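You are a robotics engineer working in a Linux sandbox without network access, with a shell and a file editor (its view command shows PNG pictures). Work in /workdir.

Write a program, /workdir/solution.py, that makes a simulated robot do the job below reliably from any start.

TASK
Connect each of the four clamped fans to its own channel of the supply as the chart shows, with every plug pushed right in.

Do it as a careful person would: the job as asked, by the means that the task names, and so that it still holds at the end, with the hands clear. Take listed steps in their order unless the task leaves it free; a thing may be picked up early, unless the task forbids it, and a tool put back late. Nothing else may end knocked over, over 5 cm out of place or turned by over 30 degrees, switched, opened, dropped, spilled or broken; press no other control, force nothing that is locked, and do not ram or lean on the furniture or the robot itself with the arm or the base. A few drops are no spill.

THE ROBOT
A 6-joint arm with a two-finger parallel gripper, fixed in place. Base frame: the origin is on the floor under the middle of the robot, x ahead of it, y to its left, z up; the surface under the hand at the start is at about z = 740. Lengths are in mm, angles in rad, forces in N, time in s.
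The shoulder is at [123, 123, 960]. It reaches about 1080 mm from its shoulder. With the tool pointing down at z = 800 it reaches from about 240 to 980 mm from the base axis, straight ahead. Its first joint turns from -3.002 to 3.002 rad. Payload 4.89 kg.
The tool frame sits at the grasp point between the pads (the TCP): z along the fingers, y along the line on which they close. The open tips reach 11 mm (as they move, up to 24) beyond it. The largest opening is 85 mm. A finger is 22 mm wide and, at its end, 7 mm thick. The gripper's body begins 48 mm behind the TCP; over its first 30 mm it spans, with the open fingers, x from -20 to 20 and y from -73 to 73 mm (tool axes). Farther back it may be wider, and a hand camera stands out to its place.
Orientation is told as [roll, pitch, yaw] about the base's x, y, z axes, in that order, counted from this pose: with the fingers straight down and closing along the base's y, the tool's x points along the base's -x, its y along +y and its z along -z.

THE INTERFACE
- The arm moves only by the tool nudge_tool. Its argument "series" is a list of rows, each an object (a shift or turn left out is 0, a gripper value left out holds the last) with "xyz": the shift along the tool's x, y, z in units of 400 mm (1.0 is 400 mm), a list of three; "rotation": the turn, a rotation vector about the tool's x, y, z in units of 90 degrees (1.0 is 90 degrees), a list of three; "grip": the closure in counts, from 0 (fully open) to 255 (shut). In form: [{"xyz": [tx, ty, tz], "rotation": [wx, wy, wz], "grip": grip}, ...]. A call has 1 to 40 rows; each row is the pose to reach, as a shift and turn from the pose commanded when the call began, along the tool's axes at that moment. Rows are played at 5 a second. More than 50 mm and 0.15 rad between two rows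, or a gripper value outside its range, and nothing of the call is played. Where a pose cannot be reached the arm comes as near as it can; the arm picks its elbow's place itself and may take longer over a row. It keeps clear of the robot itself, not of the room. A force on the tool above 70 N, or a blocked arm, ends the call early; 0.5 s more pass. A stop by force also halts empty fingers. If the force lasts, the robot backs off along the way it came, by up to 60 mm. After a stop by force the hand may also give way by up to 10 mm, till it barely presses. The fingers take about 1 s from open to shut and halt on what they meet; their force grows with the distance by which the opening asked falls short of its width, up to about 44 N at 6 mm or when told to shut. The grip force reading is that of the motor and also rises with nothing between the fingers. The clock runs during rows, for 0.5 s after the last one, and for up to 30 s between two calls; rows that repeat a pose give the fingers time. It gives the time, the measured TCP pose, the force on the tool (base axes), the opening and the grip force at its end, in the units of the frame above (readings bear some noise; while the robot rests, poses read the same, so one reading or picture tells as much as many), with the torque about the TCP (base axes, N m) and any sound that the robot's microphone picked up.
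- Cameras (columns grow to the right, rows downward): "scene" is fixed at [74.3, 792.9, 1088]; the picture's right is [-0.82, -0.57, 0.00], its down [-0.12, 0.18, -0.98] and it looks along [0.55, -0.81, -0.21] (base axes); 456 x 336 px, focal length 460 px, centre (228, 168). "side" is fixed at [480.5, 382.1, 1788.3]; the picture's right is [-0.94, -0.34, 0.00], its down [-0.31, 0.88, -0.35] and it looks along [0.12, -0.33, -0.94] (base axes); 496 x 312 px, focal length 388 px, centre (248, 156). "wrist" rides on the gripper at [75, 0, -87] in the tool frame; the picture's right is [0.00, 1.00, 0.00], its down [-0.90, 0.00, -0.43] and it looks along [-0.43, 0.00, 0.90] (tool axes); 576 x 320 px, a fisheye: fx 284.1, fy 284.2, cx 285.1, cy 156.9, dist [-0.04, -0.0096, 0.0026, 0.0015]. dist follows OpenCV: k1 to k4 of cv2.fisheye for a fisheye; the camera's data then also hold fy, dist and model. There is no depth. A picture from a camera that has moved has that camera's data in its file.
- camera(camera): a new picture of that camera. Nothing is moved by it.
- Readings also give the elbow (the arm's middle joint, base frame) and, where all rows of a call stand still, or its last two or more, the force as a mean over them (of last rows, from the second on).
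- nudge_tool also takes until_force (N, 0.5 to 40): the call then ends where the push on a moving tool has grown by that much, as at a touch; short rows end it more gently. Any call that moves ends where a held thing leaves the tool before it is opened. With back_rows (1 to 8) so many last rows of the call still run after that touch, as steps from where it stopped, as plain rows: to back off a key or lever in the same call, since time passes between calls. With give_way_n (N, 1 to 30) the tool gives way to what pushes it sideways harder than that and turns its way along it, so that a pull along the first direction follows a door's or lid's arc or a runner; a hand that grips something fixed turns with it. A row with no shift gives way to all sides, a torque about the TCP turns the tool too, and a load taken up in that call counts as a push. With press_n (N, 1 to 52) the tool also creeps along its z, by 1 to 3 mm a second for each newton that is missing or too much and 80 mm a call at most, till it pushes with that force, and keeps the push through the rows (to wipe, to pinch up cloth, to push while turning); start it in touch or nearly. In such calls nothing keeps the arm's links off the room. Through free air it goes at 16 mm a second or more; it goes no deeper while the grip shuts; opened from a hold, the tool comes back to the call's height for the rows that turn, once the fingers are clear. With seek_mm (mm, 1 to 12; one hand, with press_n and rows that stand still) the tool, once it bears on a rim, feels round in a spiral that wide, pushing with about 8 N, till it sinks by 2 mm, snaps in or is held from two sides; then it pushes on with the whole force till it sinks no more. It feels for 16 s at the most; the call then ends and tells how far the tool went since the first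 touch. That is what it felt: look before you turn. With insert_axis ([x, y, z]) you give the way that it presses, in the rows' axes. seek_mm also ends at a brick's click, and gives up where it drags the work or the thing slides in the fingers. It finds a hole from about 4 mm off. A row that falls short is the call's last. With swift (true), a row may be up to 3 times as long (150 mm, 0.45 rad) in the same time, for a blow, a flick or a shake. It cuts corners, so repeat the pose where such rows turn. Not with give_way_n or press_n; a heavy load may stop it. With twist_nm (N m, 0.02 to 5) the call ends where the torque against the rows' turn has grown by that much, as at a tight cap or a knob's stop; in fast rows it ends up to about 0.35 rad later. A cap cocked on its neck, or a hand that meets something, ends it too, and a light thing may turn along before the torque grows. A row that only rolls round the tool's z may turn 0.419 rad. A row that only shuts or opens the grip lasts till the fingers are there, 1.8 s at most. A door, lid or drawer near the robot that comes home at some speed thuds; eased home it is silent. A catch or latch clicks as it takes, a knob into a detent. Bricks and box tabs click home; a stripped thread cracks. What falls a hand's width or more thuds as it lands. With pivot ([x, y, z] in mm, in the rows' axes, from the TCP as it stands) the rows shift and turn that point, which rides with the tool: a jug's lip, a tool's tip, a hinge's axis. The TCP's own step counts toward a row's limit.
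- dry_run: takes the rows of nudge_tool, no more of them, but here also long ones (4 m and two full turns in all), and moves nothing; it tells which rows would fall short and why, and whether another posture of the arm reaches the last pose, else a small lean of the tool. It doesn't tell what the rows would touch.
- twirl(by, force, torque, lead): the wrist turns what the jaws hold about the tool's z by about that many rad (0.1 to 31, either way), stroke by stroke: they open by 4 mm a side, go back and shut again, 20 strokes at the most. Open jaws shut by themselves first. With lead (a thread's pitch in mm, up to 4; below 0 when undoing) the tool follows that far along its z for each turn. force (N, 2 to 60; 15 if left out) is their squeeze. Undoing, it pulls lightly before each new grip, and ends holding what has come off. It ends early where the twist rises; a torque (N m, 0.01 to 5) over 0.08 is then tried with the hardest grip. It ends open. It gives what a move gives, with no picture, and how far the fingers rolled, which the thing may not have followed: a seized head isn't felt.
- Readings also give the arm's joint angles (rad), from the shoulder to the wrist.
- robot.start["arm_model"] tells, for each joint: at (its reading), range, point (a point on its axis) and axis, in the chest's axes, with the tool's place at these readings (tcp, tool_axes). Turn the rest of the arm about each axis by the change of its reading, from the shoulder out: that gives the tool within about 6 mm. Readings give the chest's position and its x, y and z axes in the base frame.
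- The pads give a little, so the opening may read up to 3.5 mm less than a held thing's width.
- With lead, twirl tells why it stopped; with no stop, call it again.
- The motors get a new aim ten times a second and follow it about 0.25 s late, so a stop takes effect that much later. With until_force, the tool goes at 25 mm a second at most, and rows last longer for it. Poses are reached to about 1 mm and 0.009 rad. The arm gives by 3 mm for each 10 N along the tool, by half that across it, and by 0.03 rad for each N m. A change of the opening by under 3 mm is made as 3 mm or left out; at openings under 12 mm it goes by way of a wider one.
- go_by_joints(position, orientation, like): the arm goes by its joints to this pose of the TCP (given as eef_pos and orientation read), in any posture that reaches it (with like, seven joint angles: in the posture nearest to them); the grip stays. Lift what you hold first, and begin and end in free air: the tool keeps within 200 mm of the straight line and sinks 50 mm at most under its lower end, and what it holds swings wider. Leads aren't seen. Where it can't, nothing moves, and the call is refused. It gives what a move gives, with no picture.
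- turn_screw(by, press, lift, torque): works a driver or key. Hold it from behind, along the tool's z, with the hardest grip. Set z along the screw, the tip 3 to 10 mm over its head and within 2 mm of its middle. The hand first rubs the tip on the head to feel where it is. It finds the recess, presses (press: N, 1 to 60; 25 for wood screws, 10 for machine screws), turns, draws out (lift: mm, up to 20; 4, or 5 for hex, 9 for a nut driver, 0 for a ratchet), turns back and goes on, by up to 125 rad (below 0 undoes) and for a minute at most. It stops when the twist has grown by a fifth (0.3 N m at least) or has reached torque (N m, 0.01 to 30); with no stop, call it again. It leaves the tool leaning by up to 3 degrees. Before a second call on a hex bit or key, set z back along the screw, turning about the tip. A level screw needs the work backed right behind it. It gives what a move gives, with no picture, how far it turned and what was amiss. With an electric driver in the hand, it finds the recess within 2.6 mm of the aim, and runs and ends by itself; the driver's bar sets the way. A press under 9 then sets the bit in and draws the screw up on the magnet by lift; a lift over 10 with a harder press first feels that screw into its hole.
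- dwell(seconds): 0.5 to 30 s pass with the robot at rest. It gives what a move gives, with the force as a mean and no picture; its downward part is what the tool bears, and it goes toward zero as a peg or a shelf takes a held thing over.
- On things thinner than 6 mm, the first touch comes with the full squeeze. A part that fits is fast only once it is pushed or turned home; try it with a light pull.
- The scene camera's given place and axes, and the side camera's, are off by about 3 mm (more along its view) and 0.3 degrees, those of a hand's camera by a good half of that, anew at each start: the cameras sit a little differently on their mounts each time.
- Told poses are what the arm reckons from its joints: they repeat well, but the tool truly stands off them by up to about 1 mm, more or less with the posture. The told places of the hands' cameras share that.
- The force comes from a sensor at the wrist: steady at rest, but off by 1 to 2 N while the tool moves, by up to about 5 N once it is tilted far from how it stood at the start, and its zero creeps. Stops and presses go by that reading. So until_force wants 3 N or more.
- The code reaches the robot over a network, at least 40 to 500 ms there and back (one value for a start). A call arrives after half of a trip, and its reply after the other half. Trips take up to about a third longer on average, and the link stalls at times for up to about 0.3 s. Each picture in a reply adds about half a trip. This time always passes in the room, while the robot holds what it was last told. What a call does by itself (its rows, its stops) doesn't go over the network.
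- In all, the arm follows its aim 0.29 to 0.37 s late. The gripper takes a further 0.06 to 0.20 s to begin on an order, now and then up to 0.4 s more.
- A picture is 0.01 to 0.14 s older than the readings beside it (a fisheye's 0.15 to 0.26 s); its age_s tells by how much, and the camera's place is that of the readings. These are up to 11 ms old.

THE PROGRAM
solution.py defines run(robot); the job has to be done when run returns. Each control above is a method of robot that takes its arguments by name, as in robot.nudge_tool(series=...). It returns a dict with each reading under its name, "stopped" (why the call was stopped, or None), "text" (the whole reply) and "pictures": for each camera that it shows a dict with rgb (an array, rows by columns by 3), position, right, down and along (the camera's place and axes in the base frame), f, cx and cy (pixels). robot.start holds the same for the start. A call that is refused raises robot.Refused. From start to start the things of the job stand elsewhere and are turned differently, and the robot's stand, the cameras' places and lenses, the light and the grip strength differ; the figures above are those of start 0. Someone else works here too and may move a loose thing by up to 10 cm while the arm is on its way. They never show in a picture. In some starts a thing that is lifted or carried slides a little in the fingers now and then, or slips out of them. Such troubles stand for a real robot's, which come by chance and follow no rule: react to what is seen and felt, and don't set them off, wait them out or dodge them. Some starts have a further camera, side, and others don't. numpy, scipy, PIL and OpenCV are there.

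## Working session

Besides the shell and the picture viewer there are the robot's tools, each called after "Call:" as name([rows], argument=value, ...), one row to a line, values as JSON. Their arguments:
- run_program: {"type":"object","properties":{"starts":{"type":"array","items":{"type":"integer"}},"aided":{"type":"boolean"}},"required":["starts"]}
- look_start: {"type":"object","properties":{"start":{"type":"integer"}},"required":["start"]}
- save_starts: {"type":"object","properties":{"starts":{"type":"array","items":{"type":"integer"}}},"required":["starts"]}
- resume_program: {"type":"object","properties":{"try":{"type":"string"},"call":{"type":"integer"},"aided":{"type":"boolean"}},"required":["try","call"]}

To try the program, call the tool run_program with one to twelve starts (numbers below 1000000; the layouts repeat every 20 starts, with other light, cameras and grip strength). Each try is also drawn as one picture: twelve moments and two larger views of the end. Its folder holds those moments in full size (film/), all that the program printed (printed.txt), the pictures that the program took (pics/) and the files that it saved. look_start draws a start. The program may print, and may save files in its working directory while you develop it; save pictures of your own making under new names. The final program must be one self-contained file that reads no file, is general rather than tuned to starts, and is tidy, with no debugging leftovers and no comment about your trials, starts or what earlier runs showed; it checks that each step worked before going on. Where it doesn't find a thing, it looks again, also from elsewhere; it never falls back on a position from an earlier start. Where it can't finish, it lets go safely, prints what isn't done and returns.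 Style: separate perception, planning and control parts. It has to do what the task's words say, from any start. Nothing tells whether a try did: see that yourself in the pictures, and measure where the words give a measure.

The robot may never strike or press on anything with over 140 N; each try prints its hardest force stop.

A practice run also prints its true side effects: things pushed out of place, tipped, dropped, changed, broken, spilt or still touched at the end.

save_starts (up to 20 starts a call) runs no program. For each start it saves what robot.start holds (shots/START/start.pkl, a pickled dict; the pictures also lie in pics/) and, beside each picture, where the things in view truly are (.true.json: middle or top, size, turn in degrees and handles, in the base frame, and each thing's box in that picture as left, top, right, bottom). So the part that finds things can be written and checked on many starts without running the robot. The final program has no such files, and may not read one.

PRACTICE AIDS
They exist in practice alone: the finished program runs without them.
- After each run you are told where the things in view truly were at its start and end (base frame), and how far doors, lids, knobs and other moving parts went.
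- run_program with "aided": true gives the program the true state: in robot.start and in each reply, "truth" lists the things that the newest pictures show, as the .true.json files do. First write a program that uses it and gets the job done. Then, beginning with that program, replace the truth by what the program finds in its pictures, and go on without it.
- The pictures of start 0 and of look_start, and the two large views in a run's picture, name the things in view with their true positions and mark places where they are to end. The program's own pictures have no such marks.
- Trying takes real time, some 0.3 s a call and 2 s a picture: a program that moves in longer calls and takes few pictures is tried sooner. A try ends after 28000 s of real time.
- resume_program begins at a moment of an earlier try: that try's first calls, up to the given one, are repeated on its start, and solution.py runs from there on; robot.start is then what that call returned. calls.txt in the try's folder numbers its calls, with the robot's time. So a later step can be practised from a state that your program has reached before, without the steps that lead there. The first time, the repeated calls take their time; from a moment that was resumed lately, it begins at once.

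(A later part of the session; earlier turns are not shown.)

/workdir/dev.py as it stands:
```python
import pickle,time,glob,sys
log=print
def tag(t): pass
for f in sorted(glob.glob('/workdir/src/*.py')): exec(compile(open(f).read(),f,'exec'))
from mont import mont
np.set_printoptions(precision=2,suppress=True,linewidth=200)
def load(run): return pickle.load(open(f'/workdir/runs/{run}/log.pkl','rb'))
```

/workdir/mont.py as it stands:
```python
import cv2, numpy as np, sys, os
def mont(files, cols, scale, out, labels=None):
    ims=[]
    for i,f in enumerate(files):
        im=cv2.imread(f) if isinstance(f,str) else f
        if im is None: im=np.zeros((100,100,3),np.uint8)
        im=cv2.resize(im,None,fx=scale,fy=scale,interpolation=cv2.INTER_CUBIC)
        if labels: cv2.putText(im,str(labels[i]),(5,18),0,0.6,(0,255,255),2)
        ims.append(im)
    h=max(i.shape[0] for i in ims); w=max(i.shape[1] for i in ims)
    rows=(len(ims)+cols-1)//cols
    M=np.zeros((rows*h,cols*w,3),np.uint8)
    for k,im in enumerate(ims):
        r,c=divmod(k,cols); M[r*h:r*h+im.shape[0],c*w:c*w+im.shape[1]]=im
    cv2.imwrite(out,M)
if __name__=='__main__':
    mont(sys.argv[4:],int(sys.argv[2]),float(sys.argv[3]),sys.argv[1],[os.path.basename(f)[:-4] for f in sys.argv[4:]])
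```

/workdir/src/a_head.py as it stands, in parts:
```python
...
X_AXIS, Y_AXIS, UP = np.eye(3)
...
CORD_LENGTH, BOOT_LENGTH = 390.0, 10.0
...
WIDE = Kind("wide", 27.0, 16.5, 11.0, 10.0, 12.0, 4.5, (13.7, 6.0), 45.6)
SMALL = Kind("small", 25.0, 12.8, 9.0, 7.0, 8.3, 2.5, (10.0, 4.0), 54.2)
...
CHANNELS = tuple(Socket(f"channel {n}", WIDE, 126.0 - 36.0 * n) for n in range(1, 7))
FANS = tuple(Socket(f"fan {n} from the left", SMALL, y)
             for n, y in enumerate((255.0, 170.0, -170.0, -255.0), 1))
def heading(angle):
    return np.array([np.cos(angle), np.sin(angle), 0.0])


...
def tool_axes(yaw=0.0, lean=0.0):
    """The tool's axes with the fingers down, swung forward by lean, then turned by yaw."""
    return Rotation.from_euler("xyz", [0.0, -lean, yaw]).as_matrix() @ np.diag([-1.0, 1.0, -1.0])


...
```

Call:
run_program(starts=[10,11,12,13,14,15,16,17,18,19], aided=true)

```text
start 10: the program ran to its end; ended at 28 s after 22 calls; force stops 0; side effects: none; picture: runs/008_start10/film.png
truly, at the start (base frame, mm): charging lead middle [629.0, 237.0, 742.0]; wide plug middle [741.0, 182.0, 745.0], turned -96.0 degrees; small plug middle [750.0, 266.0, 744.0], turned -96.0 degrees; charging lead middle [591.0, 84.0, 744.0]; wide plug middle [715.0, 62.0, 746.0], turned -80.0 degrees; small plug middle [699.0, 145.0, 744.0], turned -79.0 degrees; charging lead middle [617.0, 35.0, 742.0]; wide plug middle [734.0, -4.0, 745.0], turned -125.0 degrees; small plug middle [684.0, -71.0, 744.0], turned -125.0 degrees; charging lead middle [569.0, -159.0, 742.0]; wide plug middle [692.0, -138.0, 745.0], turned -100.0 degrees; small plug middle [677.0, -221.0, 744.0], turned -100.0 degrees
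truly, at the end (base frame, mm): charging lead middle [629.0, 237.0, 742.0]; wide plug middle [741.0, 182.0, 745.0], turned -96.0 degrees; small plug middle [750.0, 266.0, 744.0], turned -96.0 degrees; charging lead middle [591.0, 84.0, 744.0]; wide plug middle [715.0, 62.0, 746.0], turned -80.0 degrees; small plug middle [699.0, 145.0, 744.0], turned -79.0 degrees; charging lead middle [617.0, 35.0, 742.0]; wide plug middle [734.0, -4.0, 745.0], turned -125.0 degrees; small plug middle [684.0, -71.0, 744.0], turned -125.0 degrees; charging lead middle [569.0, -159.0, 742.0]; wide plug middle [692.0, -138.0, 745.0], turned -100.0 degrees; small plug middle [677.0, -221.0, 744.0], turned -100.0 degrees; channel chart middle [1071.0, 0.0, 873.0], turned -90.0 degrees
real 22 cpu 2
Frame(x=np.float64(789.6006829687939), y=np.float64(-1.1675713654379578), yaw=np.float64(-0.0008167902212235565)) ['3', '1', '2', '5']

start 11: the program ran to its end; ended at 27 s after 22 calls; force stops 0; side effects: none; picture: runs/008_start11/film.png
truly, at the start (base frame, mm): charging lead middle [719.0, 222.0, 742.0]; wide plug middle [816.0, 143.0, 745.0], turned -109.0 degrees; small plug middle [843.0, 222.0, 744.0], turned -109.0 degrees; charging lead middle [714.0, -9.0, 742.0]; wide plug middle [839.0, -7.0, 745.0], turned -70.0 degrees; small plug middle [810.0, 71.0, 744.0], turned -70.0 degrees; charging lead middle [718.0, -155.0, 742.0]; wide plug middle [835.0, -112.0, 745.0], turned -89.0 degrees; small plug middle [836.0, -196.0, 744.0], turned -89.0 degrees; charging lead middle [668.0, -357.0, 742.0]; wide plug middle [752.0, -264.0, 745.0], turned -62.0 degrees; small plug middle [791.0, -339.0, 744.0], turned -62.0 degrees
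truly, at the end (base frame, mm): charging lead middle [719.0, 222.0, 742.0]; wide plug middle [816.0, 143.0, 745.0], turned -109.0 degrees; small plug middle [843.0, 222.0, 744.0], turned -109.0 degrees; charging lead middle [714.0, -9.0, 742.0]; wide plug middle [839.0, -7.0, 745.0], turned -70.0 degrees; small plug middle [810.0, 71.0, 744.0], turned -70.0 degrees; charging lead middle [718.0, -155.0, 742.0]; wide plug middle [835.0, -112.0, 745.0], turned -89.0 degrees; small plug middle [836.0, -196.0, 744.0], turned -89.0 degrees; charging lead middle [668.0, -357.0, 742.0]; wide plug middle [752.0, -264.0, 745.0], turned -62.0 degrees; small plug middle [791.0, -339.0, 744.0], turned -62.0 degrees; channel chart middle [1171.0, -50.0, 873.0], turned -90.0 degrees
real 24 cpu 2
Frame(x=np.float64(891.2975762187368), y=np.float64(-50.86709284879885), yaw=np.float64(-0.0009659904690792788)) ['3', '1', '2', '5']

start 12: the program ran to its end; ended at 26 s after 22 calls; force stops 0; side effects: none; picture: runs/008_start12/film.png
truly, at the start (base frame, mm): charging lead middle [526.0, 17.0, 744.0]; wide plug middle [648.0, 32.0, 746.0], turned -61.0 degrees; small plug middle [612.0, 109.0, 744.0], turned -63.0 degrees; charging lead middle [617.0, 15.0, 745.0]; wide plug middle [742.0, 13.0, 745.0], turned -73.0 degrees; small plug middle [714.0, 92.0, 744.0], turned -71.0 degrees; charging lead middle [609.0, -62.0, 745.0]; wide plug middle [731.0, -88.0, 745.0], turned -120.0 degrees; small plug middle [686.0, -158.0, 744.0], turned -123.0 degrees; charging lead middle [506.0, -232.0, 742.0]; wide plug middle [592.0, -141.0, 745.0], turned -63.0 degrees; small plug middle [630.0, -216.0, 744.0], turned -63.0 degrees
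truly, at the end (base frame, mm): charging lead middle [526.0, 17.0, 744.0]; wide plug middle [648.0, 32.0, 746.0], turned -61.0 degrees; small plug middle [612.0, 109.0, 744.0], turned -63.0 degrees; charging lead middle [617.0, 15.0, 745.0]; wide plug middle [742.0, 13.0, 745.0], turned -73.0 degrees; small plug middle [714.0, 92.0, 744.0], turned -71.0 degrees; charging lead middle [609.0, -62.0, 745.0]; wide plug middle [731.0, -88.0, 745.0], turned -120.0 degrees; small plug middle [686.0, -158.0, 744.0], turned -123.0 degrees; charging lead middle [506.0, -232.0, 742.0]; wide plug middle [592.0, -141.0, 745.0], turned -63.0 degrees; small plug middle [630.0, -216.0, 744.0], turned -63.0 degrees; channel chart middle [1071.0, -50.0, 873.0], turned -90.0 degrees
real 28 cpu 2
Frame(x=np.float64(789.799684243943), y=np.float64(-51.06057772658607), yaw=np.float64(0.001478330730831192)) ['3', '1', '2', '5']

start 13: the program ran to its end; ended at 40 s after 22 calls; force stops 0; side effects: none; picture: runs/008_start13/film.png
truly, at the start (base frame, mm): charging lead middle [605.0, 332.0, 742.0]; wide plug middle [676.0, 229.0, 745.0], turned -125.0 degrees; small plug middle [725.0, 298.0, 744.0], turned -126.0 degrees; charging lead middle [667.0, 103.0, 742.0]; wide plug middle [789.0, 73.0, 745.0], turned -84.0 degrees; small plug middle [780.0, 157.0, 744.0], turned -84.0 degrees; charging lead middle [665.0, -45.0, 742.0]; wide plug middle [767.0, 27.0, 745.0], turned -74.0 degrees; small plug middle [790.0, -54.0, 744.0], turned -74.0 degrees; charging lead middle [573.0, -72.0, 743.0]; wide plug middle [694.0, -102.0, 746.0], turned -124.0 degrees; small plug middle [647.0, -173.0, 744.0], turned -123.0 degrees
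truly, at the end (base frame, mm): charging lead middle [605.0, 332.0, 742.0]; wide plug middle [676.0, 229.0, 745.0], turned -125.0 degrees; small plug middle [725.0, 298.0, 744.0], turned -126.0 degrees; charging lead middle [667.0, 103.0, 742.0]; wide plug middle [789.0, 73.0, 745.0], turned -84.0 degrees; small plug middle [780.0, 157.0, 744.0], turned -84.0 degrees; charging lead middle [665.0, -45.0, 742.0]; wide plug middle [767.0, 27.0, 745.0], turned -74.0 degrees; small plug middle [790.0, -54.0, 744.0], turned -74.0 degrees; charging lead middle [573.0, -72.0, 743.0]; wide plug middle [694.0, -102.0, 746.0], turned -124.0 degrees; small plug middle [647.0, -173.0, 744.0], turned -123.0 degrees; channel chart middle [1121.0, 68.0, 873.0], turned -90.0 degrees
real 32 cpu 2
Frame(x=np.float64(839.6223937011192), y=np.float64(50.86293035226624), yaw=np.float64(-0.00024621107939093917)) ['3', '1', '2', '5']

start 14: the program ran to its end; ended at 27 s after 22 calls; force stops 0; side effects: none; picture: runs/008_start14/film.png
truly, at the start (base frame, mm): charging lead middle [616.0, 324.0, 742.0]; wide plug middle [722.0, 259.0, 745.0], turned -102.0 degrees; small plug middle [739.0, 341.0, 744.0], turned -102.0 degrees; charging lead middle [646.0, 145.0, 742.0]; wide plug middle [768.0, 122.0, 745.0], turned -81.0 degrees; small plug middle [755.0, 205.0, 744.0], turned -81.0 degrees; charging lead middle [636.0, -28.0, 742.0]; wide plug middle [727.0, 58.0, 745.0], turned -66.0 degrees; small plug middle [761.0, -19.0, 744.0], turned -66.0 degrees; charging lead middle [640.0, -207.0, 742.0]; wide plug middle [736.0, -128.0, 745.0], turned -70.0 degrees; small plug middle [765.0, -207.0, 744.0], turned -70.0 degrees
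truly, at the end (base frame, mm): charging lead middle [616.0, 324.0, 742.0]; wide plug middle [722.0, 259.0, 745.0], turned -102.0 degrees; small plug middle [739.0, 341.0, 744.0], turned -102.0 degrees; charging lead middle [646.0, 145.0, 742.0]; wide plug middle [768.0, 122.0, 745.0], turned -81.0 degrees; small plug middle [755.0, 205.0, 744.0], turned -81.0 degrees; charging lead middle [636.0, -28.0, 742.0]; wide plug middle [727.0, 58.0, 745.0], turned -66.0 degrees; small plug middle [761.0, -19.0, 744.0], turned -66.0 degrees; charging lead middle [640.0, -207.0, 742.0]; wide plug middle [736.0, -128.0, 745.0], turned -70.0 degrees; small plug middle [765.0, -207.0, 744.0], turned -70.0 degrees; channel chart middle [1121.0, 100.0, 873.0], turned -90.0 degrees
real 23 cpu 3
Frame(x=np.float64(839.9043516938763), y=np.float64(100.76182400534839), yaw=np.float64(-0.0004464983695937196)) ['3', '1', '2', '5']

start 15: the program ran to its end; ended at 34 s after 22 calls; force stops 0; side effects: none; picture: runs/008_start15/film.png
truly, at the start (base frame, mm): charging lead middle [485.0, 299.0, 742.0]; wide plug middle [586.0, 226.0, 745.0], turned -106.0 degrees; small plug middle [609.0, 306.0, 744.0], turned -106.0 degrees; charging lead middle [565.0, 158.0, 742.0]; wide plug middle [660.0, 88.0, 745.0], turned -115.0 degrees; small plug middle [695.0, 164.0, 744.0], turned -115.0 degrees; charging lead middle [476.0, -21.0, 743.0]; wide plug middle [578.0, 26.0, 745.0], turned -97.0 degrees; small plug middle [607.0, -60.0, 744.0], turned -88.0 degrees; charging lead middle [451.0, -40.0, 741.0]; wide plug middle [575.0, -22.0, 745.0], turned -101.0 degrees; small plug middle [558.0, -104.0, 744.0], turned -102.0 degrees
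truly, at the end (base frame, mm): charging lead middle [485.0, 299.0, 742.0]; wide plug middle [586.0, 226.0, 745.0], turned -106.0 degrees; small plug middle [609.0, 306.0, 744.0], turned -106.0 degrees; charging lead middle [565.0, 158.0, 742.0]; wide plug middle [660.0, 88.0, 745.0], turned -115.0 degrees; small plug middle [695.0, 164.0, 744.0], turned -115.0 degrees; charging lead middle [476.0, -21.0, 743.0]; wide plug middle [578.0, 26.0, 745.0], turned -97.0 degrees; small plug middle [607.0, -60.0, 744.0], turned -88.0 degrees; charging lead middle [451.0, -40.0, 741.0]; wide plug middle [575.0, -22.0, 745.0], turned -101.0 degrees; small plug middle [558.0, -104.0, 744.0], turned -102.0 degrees; channel chart middle [1021.0, 50.0, 873.0], turned -90.0 degrees
real 25 cpu 3
Frame(x=np.float64(739.6332026010789), y=np.float64(50.84731502962588), yaw=np.float64(-0.001912389116819415)) ['3', '1', '2', '5']

start 16: the program ran to its end; ended at 27 s after 22 calls; force stops 0; side effects: none; picture: runs/008_start16/film.png
truly, at the start (base frame, mm): charging lead middle [471.0, 203.0, 743.0]; wide plug middle [595.0, 217.0, 746.0], turned -67.0 degrees; small plug middle [559.0, 292.0, 744.0], turned -64.0 degrees; charging lead middle [541.0, 143.0, 743.0]; wide plug middle [655.0, 91.0, 745.0], turned -94.0 degrees; small plug middle [661.0, 175.0, 744.0], turned -93.0 degrees; charging lead middle [574.0, 12.0, 742.0]; wide plug middle [697.0, 33.0, 745.0], turned -100.0 degrees; small plug middle [682.0, -50.0, 744.0], turned -100.0 degrees; charging lead middle [552.0, -243.0, 742.0]; wide plug middle [659.0, -178.0, 745.0], turned -79.0 degrees; small plug middle [675.0, -261.0, 744.0], turned -79.0 degrees
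truly, at the end (base frame, mm): charging lead middle [471.0, 203.0, 743.0]; wide plug middle [595.0, 217.0, 746.0], turned -67.0 degrees; small plug middle [559.0, 292.0, 744.0], turned -64.0 degrees; charging lead middle [541.0, 143.0, 743.0]; wide plug middle [655.0, 91.0, 745.0], turned -94.0 degrees; small plug middle [661.0, 175.0, 744.0], turned -93.0 degrees; charging lead middle [574.0, 12.0, 742.0]; wide plug middle [697.0, 33.0, 745.0], turned -100.0 degrees; small plug middle [682.0, -50.0, 744.0], turned -100.0 degrees; charging lead middle [552.0, -243.0, 742.0]; wide plug middle [659.0, -178.0, 745.0], turned -79.0 degrees; small plug middle [675.0, -261.0, 744.0], turned -79.0 degrees; channel chart middle [1021.0, 50.0, 873.0], turned -90.0 degrees
real 26 cpu 2
Frame(x=np.float64(740.2558113637759), y=np.float64(50.22406334045795), yaw=np.float64(-0.00016720154538777085)) ['3', '1', '2', '5']

start 17: the program ran to its end; ended at 30 s after 22 calls; force stops 0; side effects: none; picture: runs/008_start17/film.png
truly, at the start (base frame, mm): charging lead middle [433.0, 102.0, 743.0]; wide plug middle [549.0, 56.0, 745.0], turned -92.0 degrees; small plug middle [551.0, 140.0, 744.0], turned -92.0 degrees; charging lead middle [524.0, 57.0, 742.0]; wide plug middle [645.0, 25.0, 745.0], turned -85.0 degrees; small plug middle [638.0, 109.0, 744.0], turned -85.0 degrees; charging lead middle [525.0, -93.0, 742.0]; wide plug middle [647.0, -67.0, 745.0], turned -98.0 degrees; small plug middle [636.0, -150.0, 744.0], turned -98.0 degrees; charging lead middle [485.0, -229.0, 742.0]; wide plug middle [608.0, -245.0, 745.0], turned -117.0 degrees; small plug middle [570.0, -319.0, 744.0], turned -117.0 degrees
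truly, at the end (base frame, mm): charging lead middle [433.0, 102.0, 743.0]; wide plug middle [549.0, 56.0, 745.0], turned -92.0 degrees; small plug middle [551.0, 140.0, 744.0], turned -92.0 degrees; charging lead middle [524.0, 57.0, 742.0]; wide plug middle [645.0, 25.0, 745.0], turned -85.0 degrees; small plug middle [638.0, 109.0, 744.0], turned -85.0 degrees; charging lead middle [525.0, -93.0, 742.0]; wide plug middle [647.0, -67.0, 745.0], turned -98.0 degrees; small plug middle [636.0, -150.0, 744.0], turned -98.0 degrees; charging lead middle [485.0, -229.0, 742.0]; wide plug middle [608.0, -245.0, 745.0], turned -117.0 degrees; small plug middle [570.0, -319.0, 744.0], turned -117.0 degrees; channel chart middle [971.0, -100.0, 873.0], turned -90.0 degrees
real 24 cpu 3
Frame(x=np.float64(688.4918997330653), y=np.float64(-101.33424588553711), yaw=np.float64(-0.001348829202051809)) ['3', '1', '2', '5']

start 18: the program ran to its end; ended at 27 s after 22 calls; force stops 0; side effects: none; picture: runs/008_start18/film.png
truly, at the start (base frame, mm): charging lead middle [565.0, 170.0, 743.0]; wide plug middle [687.0, 155.0, 746.0], turned -77.0 degrees; small plug middle [673.0, 236.0, 745.0], turned -77.0 degrees; charging lead middle [654.0, 175.0, 743.0]; wide plug middle [746.0, 91.0, 745.0], turned -111.0 degrees; small plug middle [778.0, 169.0, 744.0], turned -113.0 degrees; charging lead middle [630.0, -123.0, 742.0]; wide plug middle [724.0, -44.0, 745.0], turned -71.0 degrees; small plug middle [755.0, -122.0, 744.0], turned -72.0 degrees; charging lead middle [587.0, -171.0, 744.0]; wide plug middle [711.0, -177.0, 746.0], turned -113.0 degrees; small plug middle [679.0, -256.0, 744.0], turned -112.0 degrees
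truly, at the end (base frame, mm): charging lead middle [565.0, 170.0, 743.0]; wide plug middle [687.0, 155.0, 746.0], turned -77.0 degrees; small plug middle [673.0, 236.0, 745.0], turned -77.0 degrees; charging lead middle [654.0, 175.0, 743.0]; wide plug middle [746.0, 91.0, 745.0], turned -111.0 degrees; small plug middle [778.0, 169.0, 744.0], turned -113.0 degrees; charging lead middle [630.0, -123.0, 742.0]; wide plug middle [724.0, -44.0, 745.0], turned -71.0 degrees; small plug middle [755.0, -122.0, 744.0], turned -72.0 degrees; charging lead middle [587.0, -171.0, 744.0]; wide plug middle [711.0, -177.0, 746.0], turned -113.0 degrees; small plug middle [679.0, -256.0, 744.0], turned -112.0 degrees; channel chart middle [1121.0, 0.0, 873.0], turned -90.0 degrees
real 27 cpu 2
Frame(x=np.float64(839.396443499734), y=np.float64(-0.12674985747197232), yaw=np.float64(0.0005338799264816866)) ['3', '1', '2', '5']

start 19: the program ran to its end; ended at 26 s after 22 calls; force stops 0; side effects: none; picture: runs/008_start19/film.png
truly, at the start (base frame, mm): charging lead middle [567.0, 332.0, 742.0]; wide plug middle [668.0, 258.0, 745.0], turned -106.0 degrees; small plug middle [692.0, 339.0, 744.0], turned -106.0 degrees; charging lead middle [582.0, 110.0, 742.0]; wide plug middle [699.0, 67.0, 745.0], turned -91.0 degrees; small plug middle [700.0, 151.0, 744.0], turned -91.0 degrees; charging lead middle [512.0, -39.0, 742.0]; wide plug middle [626.0, 14.0, 745.0], turned -85.0 degrees; small plug middle [633.0, -70.0, 744.0], turned -85.0 degrees; charging lead middle [496.0, -196.0, 742.0]; wide plug middle [614.0, -155.0, 745.0], turned -91.0 degrees; small plug middle [613.0, -239.0, 744.0], turned -91.0 degrees
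truly, at the end (base frame, mm): charging lead middle [567.0, 332.0, 742.0]; wide plug middle [668.0, 258.0, 745.0], turned -106.0 degrees; small plug middle [692.0, 339.0, 744.0], turned -106.0 degrees; charging lead middle [582.0, 110.0, 742.0]; wide plug middle [699.0, 67.0, 745.0], turned -91.0 degrees; small plug middle [700.0, 151.0, 744.0], turned -91.0 degrees; charging lead middle [512.0, -39.0, 742.0]; wide plug middle [626.0, 14.0, 745.0], turned -85.0 degrees; small plug middle [633.0, -70.0, 744.0], turned -85.0 degrees; charging lead middle [496.0, -196.0, 742.0]; wide plug middle [614.0, -155.0, 745.0], turned -91.0 degrees; small plug middle [613.0, -239.0, 744.0], turned -91.0 degrees; channel chart middle [1021.0, 50.0, 873.0], turned -90.0 degrees
real 23 cpu 3
Frame(x=np.float64(739.5321476808343), y=np.float64(49.257003715185384), yaw=np.float64(-0.0009755157816086914)) ['3', '1', '2', '5']
```

```bash
cd /workdir && python - <<'E'
exec(open('dev.py').read())
rigs=pickle.load(open('rigs.pkl','rb'))
for s in range(10,20): rigs[s]=pickle.load(open(f'runs/008_start{s}/rig.pkl','rb'))
pickle.dump(rigs,open('rigs.pkl','wb'))
for s in range(20): print(s,np.array(rigs[s][:3]),rigs[s][3]*[1,1,1,1000,1000,1000])
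ims=[]
for s in (12,15,18):
    L=load(f'008_start{s}'); ims+=[l['pic']['rgb'][...,::-1].copy() for l in L[7:11]]
mont([ims[k] for k in (0,4,8,1,5,9,2,6,10,3,7,11)],3,1.1,'v/a.png')
E
```

```text
0 [740.24  48.56  -0.  ] [-0.1   0.06 -1.95 -0.7  -0.24 -1.96]
1 [690.   -51.04  -0.  ] [ 0.21 -0.38 -1.29  3.6   0.85 -0.25]
2 [692.17  98.01  -0.  ] [-0.   -1.47  2.39 -0.25  1.09 -1.97]
3 [838.34  49.31   0.  ] [ 1.59  0.25 -1.38  0.97 -4.09 -2.22]
4 [738.94  -1.74   0.  ] [-0.01 -0.69 -0.53  0.31 -0.52  1.78]
5 [839.8  -2.2  -0. ] [ 0.   -0.57  0.94 -0.1   3.32  1.63]
6 [690.06 -49.85   0.  ] [-0.09 -0.   -0.25  0.75  0.9  -0.07]
7 [839.93  -0.75  -0.  ] [ 0.23  1.6  -0.87  1.74 -1.65  0.53]
8 [789.39 -51.06  -0.  ] [ 0.62  0.14 -0.53 -3.26 -2.49 -2.27]
9 [ 889.78 -100.61   -0.  ] [ 2.43 -0.77 -4.19  0.58  1.26  3.11]
10 [789.6   -1.17  -0.  ] [ 0.32  0.37 -0.89 -0.49 -0.26 -2.34]
11 [891.3  -50.87  -0.  ] [ 1.68  0.76  4.35  0.88  1.36 -2.42]
12 [789.8  -51.06   0.  ] [-0.94  1.1  -4.92  1.29 -0.4   3.1 ]
13 [839.62  50.86  -0.  ] [2.83 1.14 0.47 2.41 1.72 3.84]
14 [839.9  100.76  -0.  ] [ 0.36  0.34 -1.29 -0.4   0.55 -1.26]
15 [739.63  50.85  -0.  ] [-0.92  0.01  0.82  2.55  1.19 -1.82]
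16 [740.26  50.22  -0.  ] [ 0.95  1.43 -2.3   0.52 -1.45  0.76]
17 [ 688.49 -101.33   -0.  ] [-1.41  1.99 -1.24  0.41 -0.37 -1.71]
18 [839.4   -0.13   0.  ] [ 0.6  -1.75  0.42 -1.02 -1.11  1.42]
19 [739.53  49.26  -0.  ] [-1.41 -0.3   0.15 -2.78 -0.51  2.17]
```

View /workdir/v/a.png

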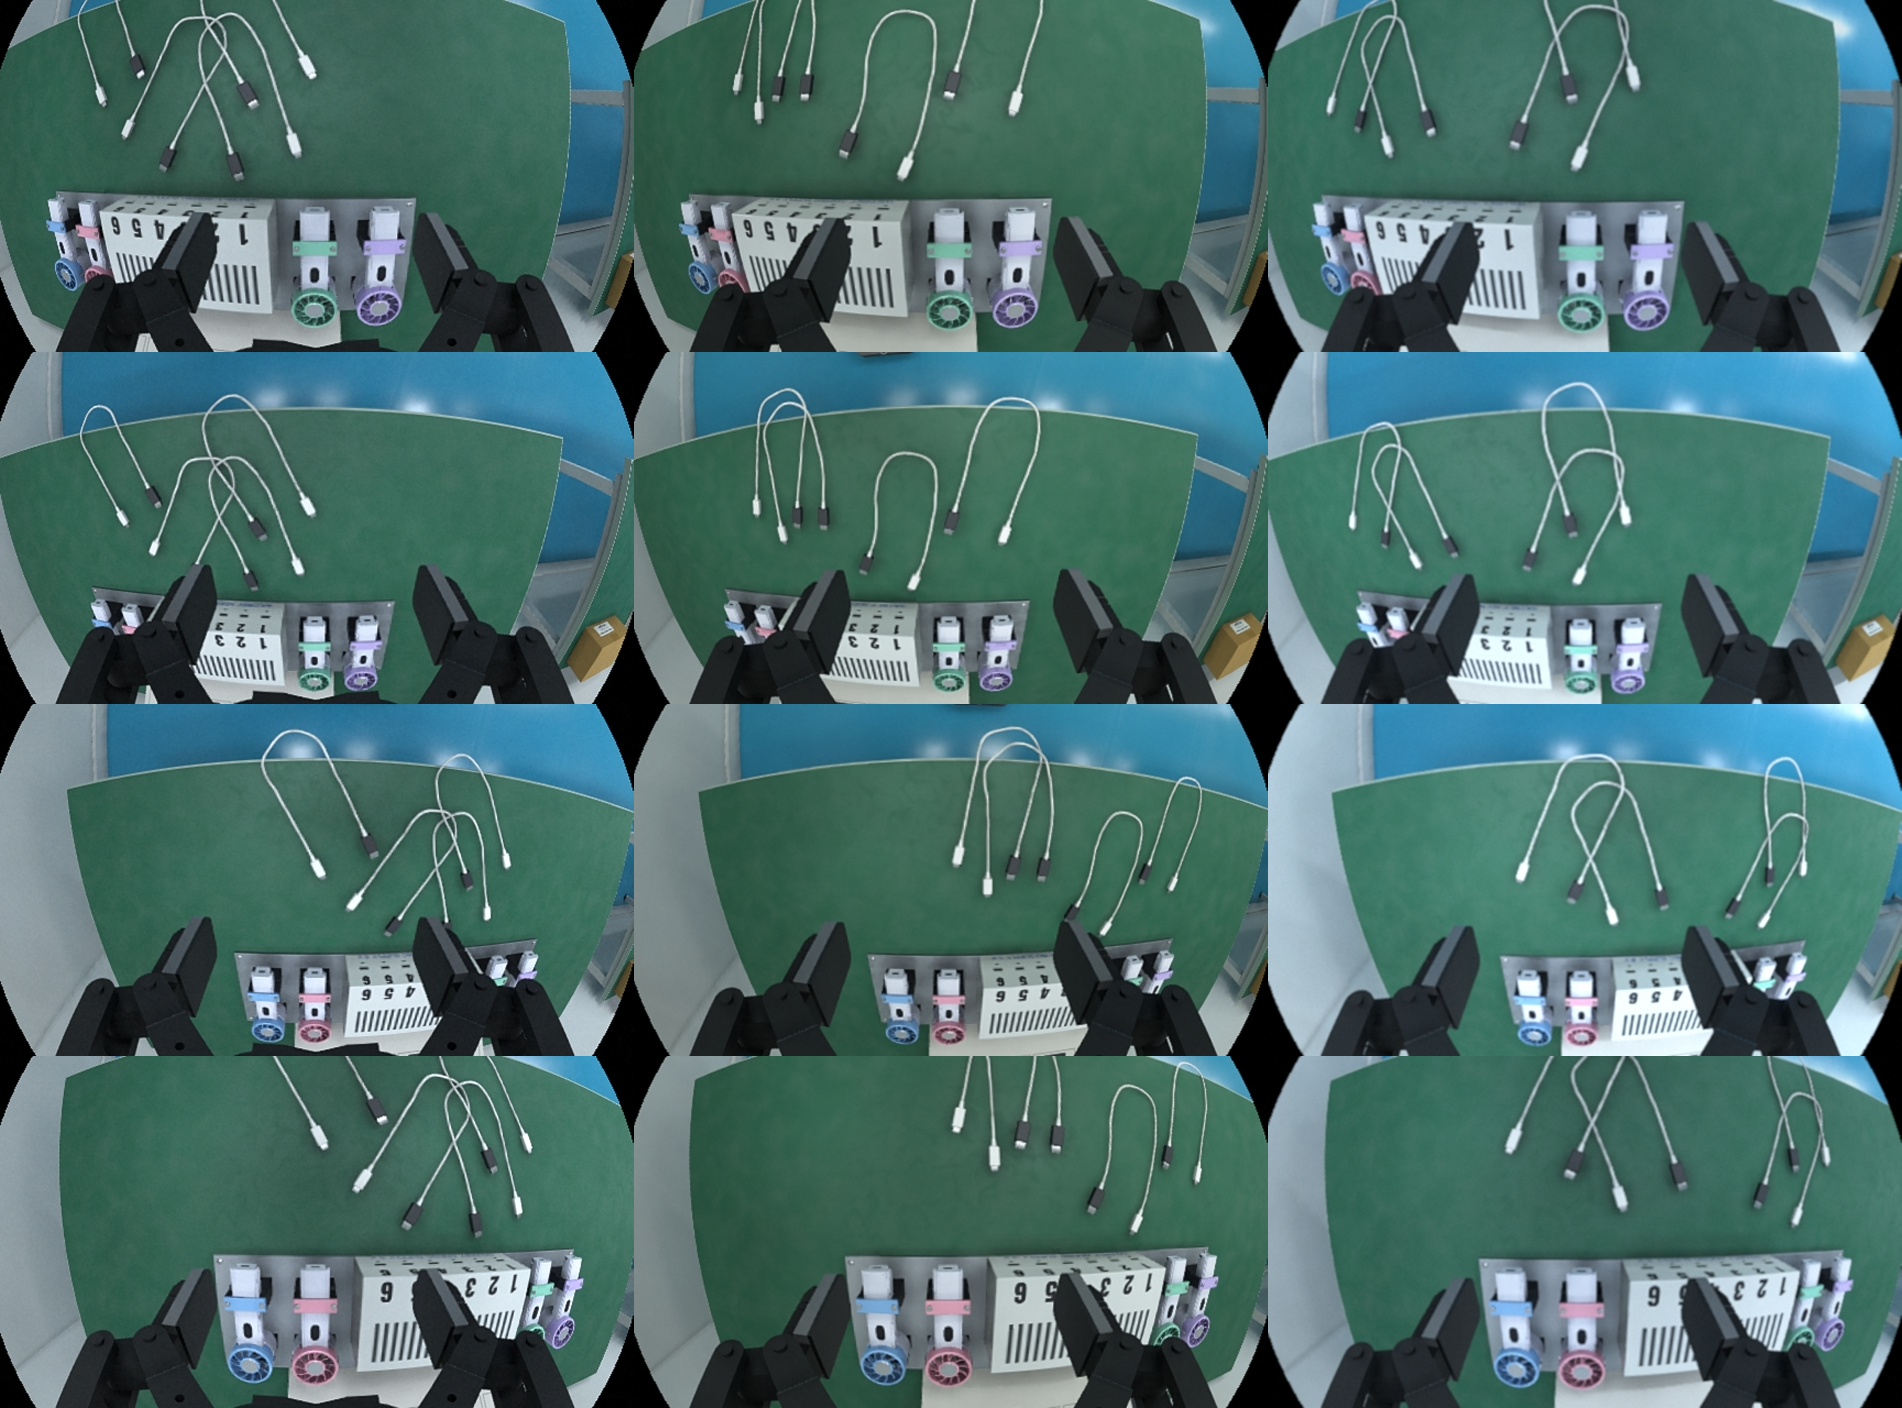

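```bash
cd /workdir && cat > t6.py <<'E'
exec(open('dev.py').read())
import functools,json
@dataclass(frozen=True)
class Plug:
    kind: Kind
    x: float
    y: float
    yaw: float
def tail(end):
    if isinstance(end,Socket): return np.array([-end.kind.length-BOOT_LENGTH,end.y,end.kind.socket_z]),-X_AXIS
    return np.array([end.x,end.y,2.0])-(end.kind.length/2+BOOT_LENGTH)*heading(end.yaw),-heading(end.yaw)
@functools.cache
def cord(lead):
    (a,da),(b,db)=map(tail,lead)
    t=np.linspace(0,1,60)[:,None]
    best=None
    for h in np.arange(20,300,8):
        c=(1-t)**3*a+3*(1-t)**2*t*(a+h*da)+3*(1-t)*t**2*(b+h*db)+t**3*b
        s=np.append(0,np.cumsum(np.linalg.norm(np.diff(c,axis=0),axis=1)))
        if s[-1]>CORD_LENGTH-10: break
    c[:,2]=np.maximum(a[2]*np.cos(np.clip(s/150,0,1)*np.pi/2),b[2]*np.cos(np.clip((s[-1]-s)/150,0,1)*np.pi/2))
    return c,s
def swung(p,sock):
    span=p.y-sock.y
    return replace(p,yaw=float(np.sign(span)*min(abs(span)-130,250)/200))
def gyaw(p):
    lim=np.arcsin(np.clip((-p.x-16)/63,0,1))
    return float(np.clip(p.yaw,-lim,lim)) if lim<1.5 else p.yaw
def dist(pts,p):
    d=pts-[p.x,p.y,0]; y=gyaw(p); a=d@heading(y)+2.5; b=d@heading(y+np.pi/2)
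    hw=np.where(pts[:,2]>40,48,26)
    return np.hypot(np.maximum(abs(a)-12,0),np.maximum(abs(b)-hw,0))+np.minimum(0,np.maximum(abs(a)-12,abs(b)-hw))
@functools.cache
def conflict(p,lead):
    if not any(isinstance(e,Socket) for e in lead): return 0
    c,s=cord(lead)
    far=np.min([ss for e,ss in zip(lead,(s,s[-1]-s)) if isinstance(e,Socket)],axis=0)
    keep=far<(200 if p in lead else 280)
    c=c[keep]; far=far[keep]
    sig=3+0.06*far
    w=np.where(c[:,2]>8,1,0.6)
    r=(w/(1+np.exp(dist(c,p)/sig*1.7))).max()
    bodies=np.array([[x,e.y+dy,50] for e in lead if isinstance(e,Socket) for x in (-5,-15,-27) for dy in (-8,8)])
    return r+1/(1+np.exp(dist(bodies,p).min()/1.5))
chart=dict(zip(FANS,[CHANNELS[i] for i in (2,0,1,4)]))
pairs=[(c,f) for f,c in chart.items()]
@functools.cache
def best(leads):
    opts=[]
    used={e for l in leads for e in l}
    free=[pr for pr in pairs if not used&set(pr)]
    for i,lead in enumerate(leads):
        for k,p in enumerate(lead):
            if isinstance(p,Socket): continue
            o=lead[1-k]
            pc=sum(conflict(p,l) for l in leads)+(abs(gyaw(p)-p.yaw)/0.5)**2
            for pr in ([q for q in pairs if o in q] or free):
                s=pr[k]
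                cc=abs(s.y-p.y)/2000
                if isinstance(o,Plug):
                    cc+=max(0,abs(s.y-o.y)-300)/100
                    n=swung(o,s)
                else: n=o
                if (p.y-o.y)*(s.y-o.y)<0: cc+=0.15
                new=(s,n) if k==0 else (n,s)
                r=best(leads[:i]+(new,)+leads[i+1:])
                opts.append((pc+cc+r[0],((i,p.kind.name[0],int(p.y),int(s.y),round(float(pc),2)),)+r[1]))
    return min(opts) if opts else (0,())
rigs=pickle.load(open('rigs.pkl','rb'))
def layout(s):
    for f in glob.glob(f'shots/{s}/pics/*.true.json'):
        d=json.load(open(f)); d=d if isinstance(d,list) else d.get('things',d)
        pl=[t for t in d if 'plug' in t['name']]
        if len(pl)==8: break
    x,y=np.round(np.array(rigs[s][:2])/10)*10
    P=[Plug(WIDE if 'wide' in t['name'] else SMALL,t['centre'][0]-x,t['centre'][1]-y,float(np.radians(t['yaw']+90))) for t in pl]
    return tuple((P[2*i],P[2*i+1]) for i in range(4))
if __name__=='__main__':
  for s in range(20):
    t=time.time(); c,plan=best(layout(s)); print(s,round(c,2),'risk',round(sum(p[-1] for p in plan),2),' '.join(f'{p[1]}{p[0]}:{p[2]}>{p[3]}({p[4]})' for p in plan),round(time.time()-t,1))
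E
python t6.py
```

```text
0 0.54 risk 0.01 s1:116>170(0.0) w1:32>90(0.0) w3:-147>54(0.0) s3:-230>-170(0.0) s2:-94>-255(0.0) w2:-14>-54(0.01) w0:245>18(0.0) s0:327>255(0.0) 0.9
1 0.87 risk 0.52 w0:233>90(0.0) s1:130>255(0.11) w1:55>18(0.02) w2:-23>54(0.02) s0:312>170(0.22) s2:-103>-170(0.0) w3:-172>-54(0.15) s3:-254>-255(0.0) 0.9
2 0.31 risk 0.03 s1:109>255(0.0) s0:158>170(0.0) w0:78>90(0.0) w1:27>18(0.0) w2:-30>54(0.02) s2:-113>-170(0.0) w3:-228>-54(0.01) s3:-311>-255(0.0) 0.9
3 0.42 risk 0.1 s1:122>255(0.0) w0:177>90(0.0) w1:45>18(0.01) w2:-39>54(0.0) s2:-119>-170(0.0) s0:260>170(0.09) w3:-196>-54(0.0) s3:-269>-255(0.0) 0.9
4 0.65 risk 0.01 w0:91>90(0.0) s0:171>170(0.0) s1:5>255(0.0) w2:-33>54(0.0) w1:-73>18(0.0) s2:-117>-170(0.0) w3:-231>-54(0.01) s3:-309>-255(0.0) 1.0
5 0.35 risk 0.09 w1:71>90(0.0) w2:-27>54(0.0) w3:-83>-54(0.01) s2:-111>-170(0.07) w0:210>18(0.0) s1:154>170(0.0) s0:289>255(0.0) s3:-158>-255(0.01) 0.9
6 0.81 risk 0.43 w2:-24>-54(0.0) s1:97>255(0.0) w0:161>90(0.0) w1:23>18(0.0) s0:240>170(0.28) w3:-155>54(0.01) s3:-224>-170(0.0) s2:-108>-255(0.14) 0.9
7 0.73 risk 0.41 s1:166>170(0.0) w1:82>90(0.0) w3:-145>54(0.0) s3:-229>-170(0.0) s2:-83>-255(0.02) w2:-12>-54(0.01) w0:174>18(0.38) s0:241>255(0.0) 0.9
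8 0.5 risk 0.18 w1:52>90(0.0) s2:-91>-170(0.0) w2:-15>54(0.0) w0:185>18(0.02) s1:131>170(0.15) s0:260>255(0.0) w3:-229>-54(0.01) s3:-306>-255(0.0) 0.9
9 0.35 risk 0.01 s1:137>170(0.0) w1:63>90(0.0) w2:-62>54(0.0) w3:-206>-54(0.0) s3:-289>-255(0.0) s2:-140>-170(0.0) w0:232>18(0.01) s0:316>255(0.0) 1.0
10 0.44 risk 0.08 w1:62>90(0.0) w3:-138>54(0.0) s3:-221>-170(0.0) s2:-71>-255(0.01) w2:-4>-54(0.06) s0:266>255(0.0) w0:182>18(0.0) s1:145>170(0.01) 0.9
11 0.77 risk 0.46 s0:272>255(0.0) w1:43>90(0.0) w0:193>18(0.03) s1:121>170(0.43) w2:-62>54(0.0) w3:-214>-54(0.0) s3:-289>-255(0.0) s2:-146>-170(0.0) 0.7
12 0.79 risk 0.56 w1:63>18(0.0) w0:82>90(0.02) s1:142>255(0.33) s0:159>170(0.17) s3:-166>-255(0.0) s2:-108>-170(0.0) w2:-38>54(0.02) w3:-91>-54(0.02) 0.8
13 0.91 risk 0.53 s1:107>170(0.0) w1:23>90(0.0) w3:-152>54(0.0) s3:-223>-170(0.0) s2:-104>-255(0.0) w2:-23>-54(0.0) w0:179>18(0.53) s0:248>255(0.0) 0.7
14 0.93 risk 0.07 w1:22>54(0.0) w0:159>18(0.0) s2:-119>170(0.0) s1:105>-170(0.05) s0:241>255(0.0) w2:-42>90(0.02) w3:-228>-54(0.0) s3:-307>-255(0.0) 0.7
15 0.84 risk 0.54 s1:114>255(0.0) w0:176>90(0.04) w1:38>18(0.17) s3:-154>-255(0.0) s2:-110>-170(0.0) w3:-72>-54(0.0) w2:-24>54(0.0) s0:256>170(0.33) 0.9
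16 0.74 risk 0.42 s0:242>255(0.0) w1:41>90(0.0) w2:-17>54(0.0) w0:167>18(0.01) s1:125>170(0.4) s2:-100>-170(0.0) w3:-228>-54(0.01) s3:-311>-255(0.0) 0.7
17 1.17 risk 0.92 s3:-219>-255(0.0) w2:33>54(0.0) s2:-50>-170(0.0) w3:-145>-54(0.92) w0:156>18(0.0) w1:125>90(0.0) s1:209>170(0.0) s0:240>255(0.0) 0.7
18 0.22 risk 0.01 w0:155>18(0.0) w1:91>90(0.0) s1:169>170(0.0) s0:236>255(0.0) w2:-44>54(0.0) w3:-177>-54(0.0) s2:-122>-170(0.01) s3:-256>-255(0.0) 0.7
19 1.37 risk 1.04 s1:101>170(0.0) w1:17>90(0.0) w2:-36>54(0.0) w3:-205>-54(0.0) s2:-120>-170(0.01) s3:-289>-255(0.0) w0:208>18(0.91) s0:289>255(0.12) 0.8
```

```bash
cd /workdir && cat > inhand.py <<'E'
exec(open('dev.py').read())
for run in sys.argv[1:]:
    L=load(run); print('==',run); line=''
    for i,l in enumerate(L):
        if l['name'] in('held','up','stage','pre','in') and l['truth']:
            R=Rotation.from_euler('xyz',l['o']).as_matrix()@tool_axes()
            ts=[t for t in l['truth'] if 'plug' in t['name']]
            t=min(ts,key=lambda t:np.linalg.norm(t['centre']-l['p']-R[:,2]*20))
            d=R.T@(t['centre']-l['p'])
            if l['name']=='held': print(line); line=f"{i} {t['name'][0]} "
            line+=f"| {-d[0]:.1f} {d[1]:.1f} {d[2]:.1f} y{t['yaw']+90-np.degrees(l['o'][2]):.0f} t{t['tilt']} "
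    print(line)
E
python inhand.py 007_start0 007_start2 007_start4 007_start5
```

```text
== 007_start0

11 w | 2.5 1.3 19.7 y0 t90 | 2.7 1.3 19.6 y0 t90 | 3.1 0.5 20.4 y0 t90 | 2.8 1.0 20.4 y0 t90 | 2.2 0.6 20.3 y0 t89 
20 s | 2.5 1.4 21.2 y1 t90 | 1.9 0.9 22.0 y-0 t90 | 1.7 0.7 21.7 y0 t90 | 2.5 0.7 21.5 y0 t90 | 1.9 0.8 21.6 y0 t90 
29 w | 0.8 1.2 21.2 y-0 t90 | 1.0 0.8 21.2 y-0 t90 | 0.3 0.7 21.5 y-0 t92 | 0.4 1.4 21.1 y-0 t92 | -0.1 0.9 20.6 y-0 t91 
38 s | -0.7 0.5 21.2 y1 t91 | -0.1 1.3 21.9 y1 t91 | -0.6 1.0 21.2 y0 t90 | -0.3 1.2 21.7 y0 t90 | -0.8 0.9 21.1 y0 t90 
47 w | 0.4 0.9 20.2 y-0 t90 | 0.5 1.5 20.8 y-0 t90 | 0.3 1.2 20.5 y0 t90 | 1.0 1.0 20.4 y0 t90 | 0.3 1.0 21.1 y0 t89 
56 s | 1.1 1.1 21.1 y0 t90 | 2.1 1.1 21.5 y0 t90 | 0.6 0.9 21.5 y-0 t90 | 0.8 0.7 21.7 y-0 t90 | 0.7 0.7 21.1 y-0 t90 
65 w | 2.3 1.1 20.1 y1 t90 | 3.2 1.0 20.7 y1 t90 | 1.8 0.3 21.0 y-0 t92 | 2.7 1.2 21.6 y-0 t94 | 2.0 0.8 22.8 y-0 t97 
74 s | 1.2 0.7 21.0 y-0 t90 | 1.8 1.4 21.6 y-0 t90 | 1.9 0.8 21.3 y0 t90 | 2.0 0.9 21.7 y0 t90 | 1.7 1.2 22.1 y0 t91 
== 007_start2

11 w | 2.4 -0.5 22.0 y-0 t90 | 3.2 0.1 22.3 y-0 t90 | 2.5 -0.4 22.7 y-0 t90 | 2.1 0.0 21.9 y-0 t90 | 2.1 -0.1 22.7 y-0 t89 
20 s | 3.0 0.1 23.1 y-0 t90 | 3.2 0.2 23.8 y-0 t89 | 3.2 0.0 23.5 y-0 t89 | 3.1 -0.2 23.7 y-0 t89 | 3.4 0.2 23.6 y0 t89 
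29 w | 1.3 0.1 19.7 y-0 t90 | 1.6 0.2 20.7 y-0 t90 | 1.6 0.1 20.0 y-0 t90 | 1.7 -0.4 20.2 y-0 t90 | 1.2 -0.1 20.5 y-0 t89 
38 s | -0.5 0.1 20.9 y-0 t90 | -0.1 0.1 21.7 y-0 t90 | -0.0 -0.4 20.9 y-0 t90 | -0.3 -0.0 21.6 y-0 t90 | -0.4 0.0 21.1 y-0 t88 
47 w | 2.0 0.1 25.8 y-0 t90 | 2.1 -0.4 26.3 y-0 t85 | 1.4 0.5 26.6 y-0 t85 | -0.4 0.1 28.0 y-3 t74 | -0.5 -0.1 28.6 y-2 t73 
56 s | -0.6 0.0 22.5 y0 t90 | -0.5 0.0 22.9 y0 t90 | -0.2 0.1 22.9 y-0 t90 | -0.5 -0.5 22.9 y-0 t90 | -0.9 -0.1 22.8 y-0 t89 
65 w | 5.5 -0.4 19.9 y-0 t90 | 4.6 -0.6 20.1 y-0 t90 | 5.6 -0.4 19.8 y-0 t90 | 5.7 -0.1 20.3 y-0 t90 | 4.7 0.3 20.5 y-0 t89 
74 s | 1.6 -0.1 20.6 y-0 t90 | 1.7 0.3 21.4 y-0 t90 | 1.5 0.1 21.1 y0 t90 | 1.3 0.1 21.5 y0 t90 | 1.0 0.1 20.6 y0 t90 
== 007_start4

11 w | 2.7 0.1 19.0 y-0 t90 | 3.0 -0.2 19.1 y-0 t90 | 2.4 -0.2 19.0 y-0 t90 | 3.2 -0.5 19.9 y-0 t90 | 2.3 0.3 19.7 y0 t89 
20 s | 1.5 0.2 20.1 y1 t91 | 1.3 0.4 20.3 y-0 t91 | 1.9 -0.4 20.0 y0 t91 | 1.4 -0.2 19.9 y0 t91 | 1.0 -0.0 20.3 y0 t89 
29 w | 1.5 -0.3 18.8 y0 t90 | 1.0 -0.2 20.1 y0 t94 | 1.2 0.2 20.0 y0 t94 | 1.4 -0.3 20.5 y0 t94 | 0.8 -0.3 20.4 y0 t93 
38 s | 0.4 -0.3 20.1 y-0 t90 | 0.5 -0.7 20.4 y-0 t90 | 1.0 -0.2 20.4 y0 t90 | 1.1 0.4 20.1 y0 t90 | 0.5 0.3 20.5 y0 t89 
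47 w | 3.9 -0.1 20.6 y0 t90 | 4.3 -0.2 19.9 y0 t90 | 4.0 -0.1 20.3 y0 t90 | 3.8 0.0 20.7 y0 t90 | 3.9 -0.2 19.6 y0 t89 
56 s | 0.2 -0.1 20.1 y0 t90 | 0.8 -0.0 20.3 y0 t90 | 0.6 0.1 20.2 y0 t90 | 0.5 0.3 20.5 y0 t92 | -0.1 0.3 21.1 y0 t91 
65 w | 1.2 -0.4 19.0 y0 t90 | 1.5 -0.7 19.3 y0 t90 | 1.7 -0.0 19.6 y0 t90 | 1.1 -0.6 19.4 y0 t90 | 1.1 0.2 19.6 y0 t89 
74 s | 0.3 0.4 20.2 y-0 t90 | -0.2 -0.2 20.5 y-0 t90 | -0.3 -0.2 20.7 y0 t90 | 0.2 0.0 20.3 y0 t90 | -0.3 -0.1 20.5 y0 t89 
== 007_start5

11 w | 3.0 0.2 20.0 y0 t90 | 3.0 0.3 21.4 y0 t95 | 3.7 0.1 21.4 y0 t95 | 2.6 1.3 21.8 y0 t95 | 2.9 0.6 21.1 y-0 t94 
20 s | 3.1 0.9 20.3 y-0 t90 | 2.7 0.6 21.4 y-0 t90 | 2.4 0.0 20.6 y0 t90 | 2.8 0.7 20.6 y0 t90 | 3.1 1.2 20.5 y0 t90 
29 w | 1.6 0.6 20.1 y-0 t90 | 1.9 0.7 20.4 y-0 t90 | 1.6 -0.1 20.4 y0 t91 | 1.7 0.7 20.5 y0 t93 | 1.2 0.4 20.6 y0 t91 
38 s | 2.1 0.5 21.3 y0 t90 | 1.6 0.9 21.9 y0 t90 | 1.9 0.9 21.5 y0 t90 | 2.0 1.0 21.3 y0 t90 | 1.4 0.7 21.2 y0 t90 
47 w | 4.0 0.9 19.4 y0 t90 | 4.5 0.4 20.6 y0 t90 | 4.0 0.4 20.1 y0 t90 | 3.8 0.4 20.4 y0 t90 | 3.6 0.8 20.5 y0 t89 
56 s | 0.6 0.3 20.8 y0 t90 | 0.5 0.4 21.7 y0 t90 | -0.1 1.1 21.9 y0 t90 | 0.3 0.3 21.3 y-0 t93 | 0.3 1.0 21.9 y-0 t92 
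65 w | 0.6 0.5 22.2 y-0 t89 | 1.0 0.5 22.6 y-0 t89 | 1.8 0.8 22.1 y0 t89 | 0.9 0.4 22.2 y0 t89 | 1.0 0.9 22.7 y0 t88 
74 s | 0.5 0.1 20.9 y0 t90 | 0.1 0.7 21.0 y0 t90 | 0.5 0.9 21.8 y0 t91 | 0.4 0.4 21.4 y0 t91 | 1.4 1.0 22.1 y0 t91 
```

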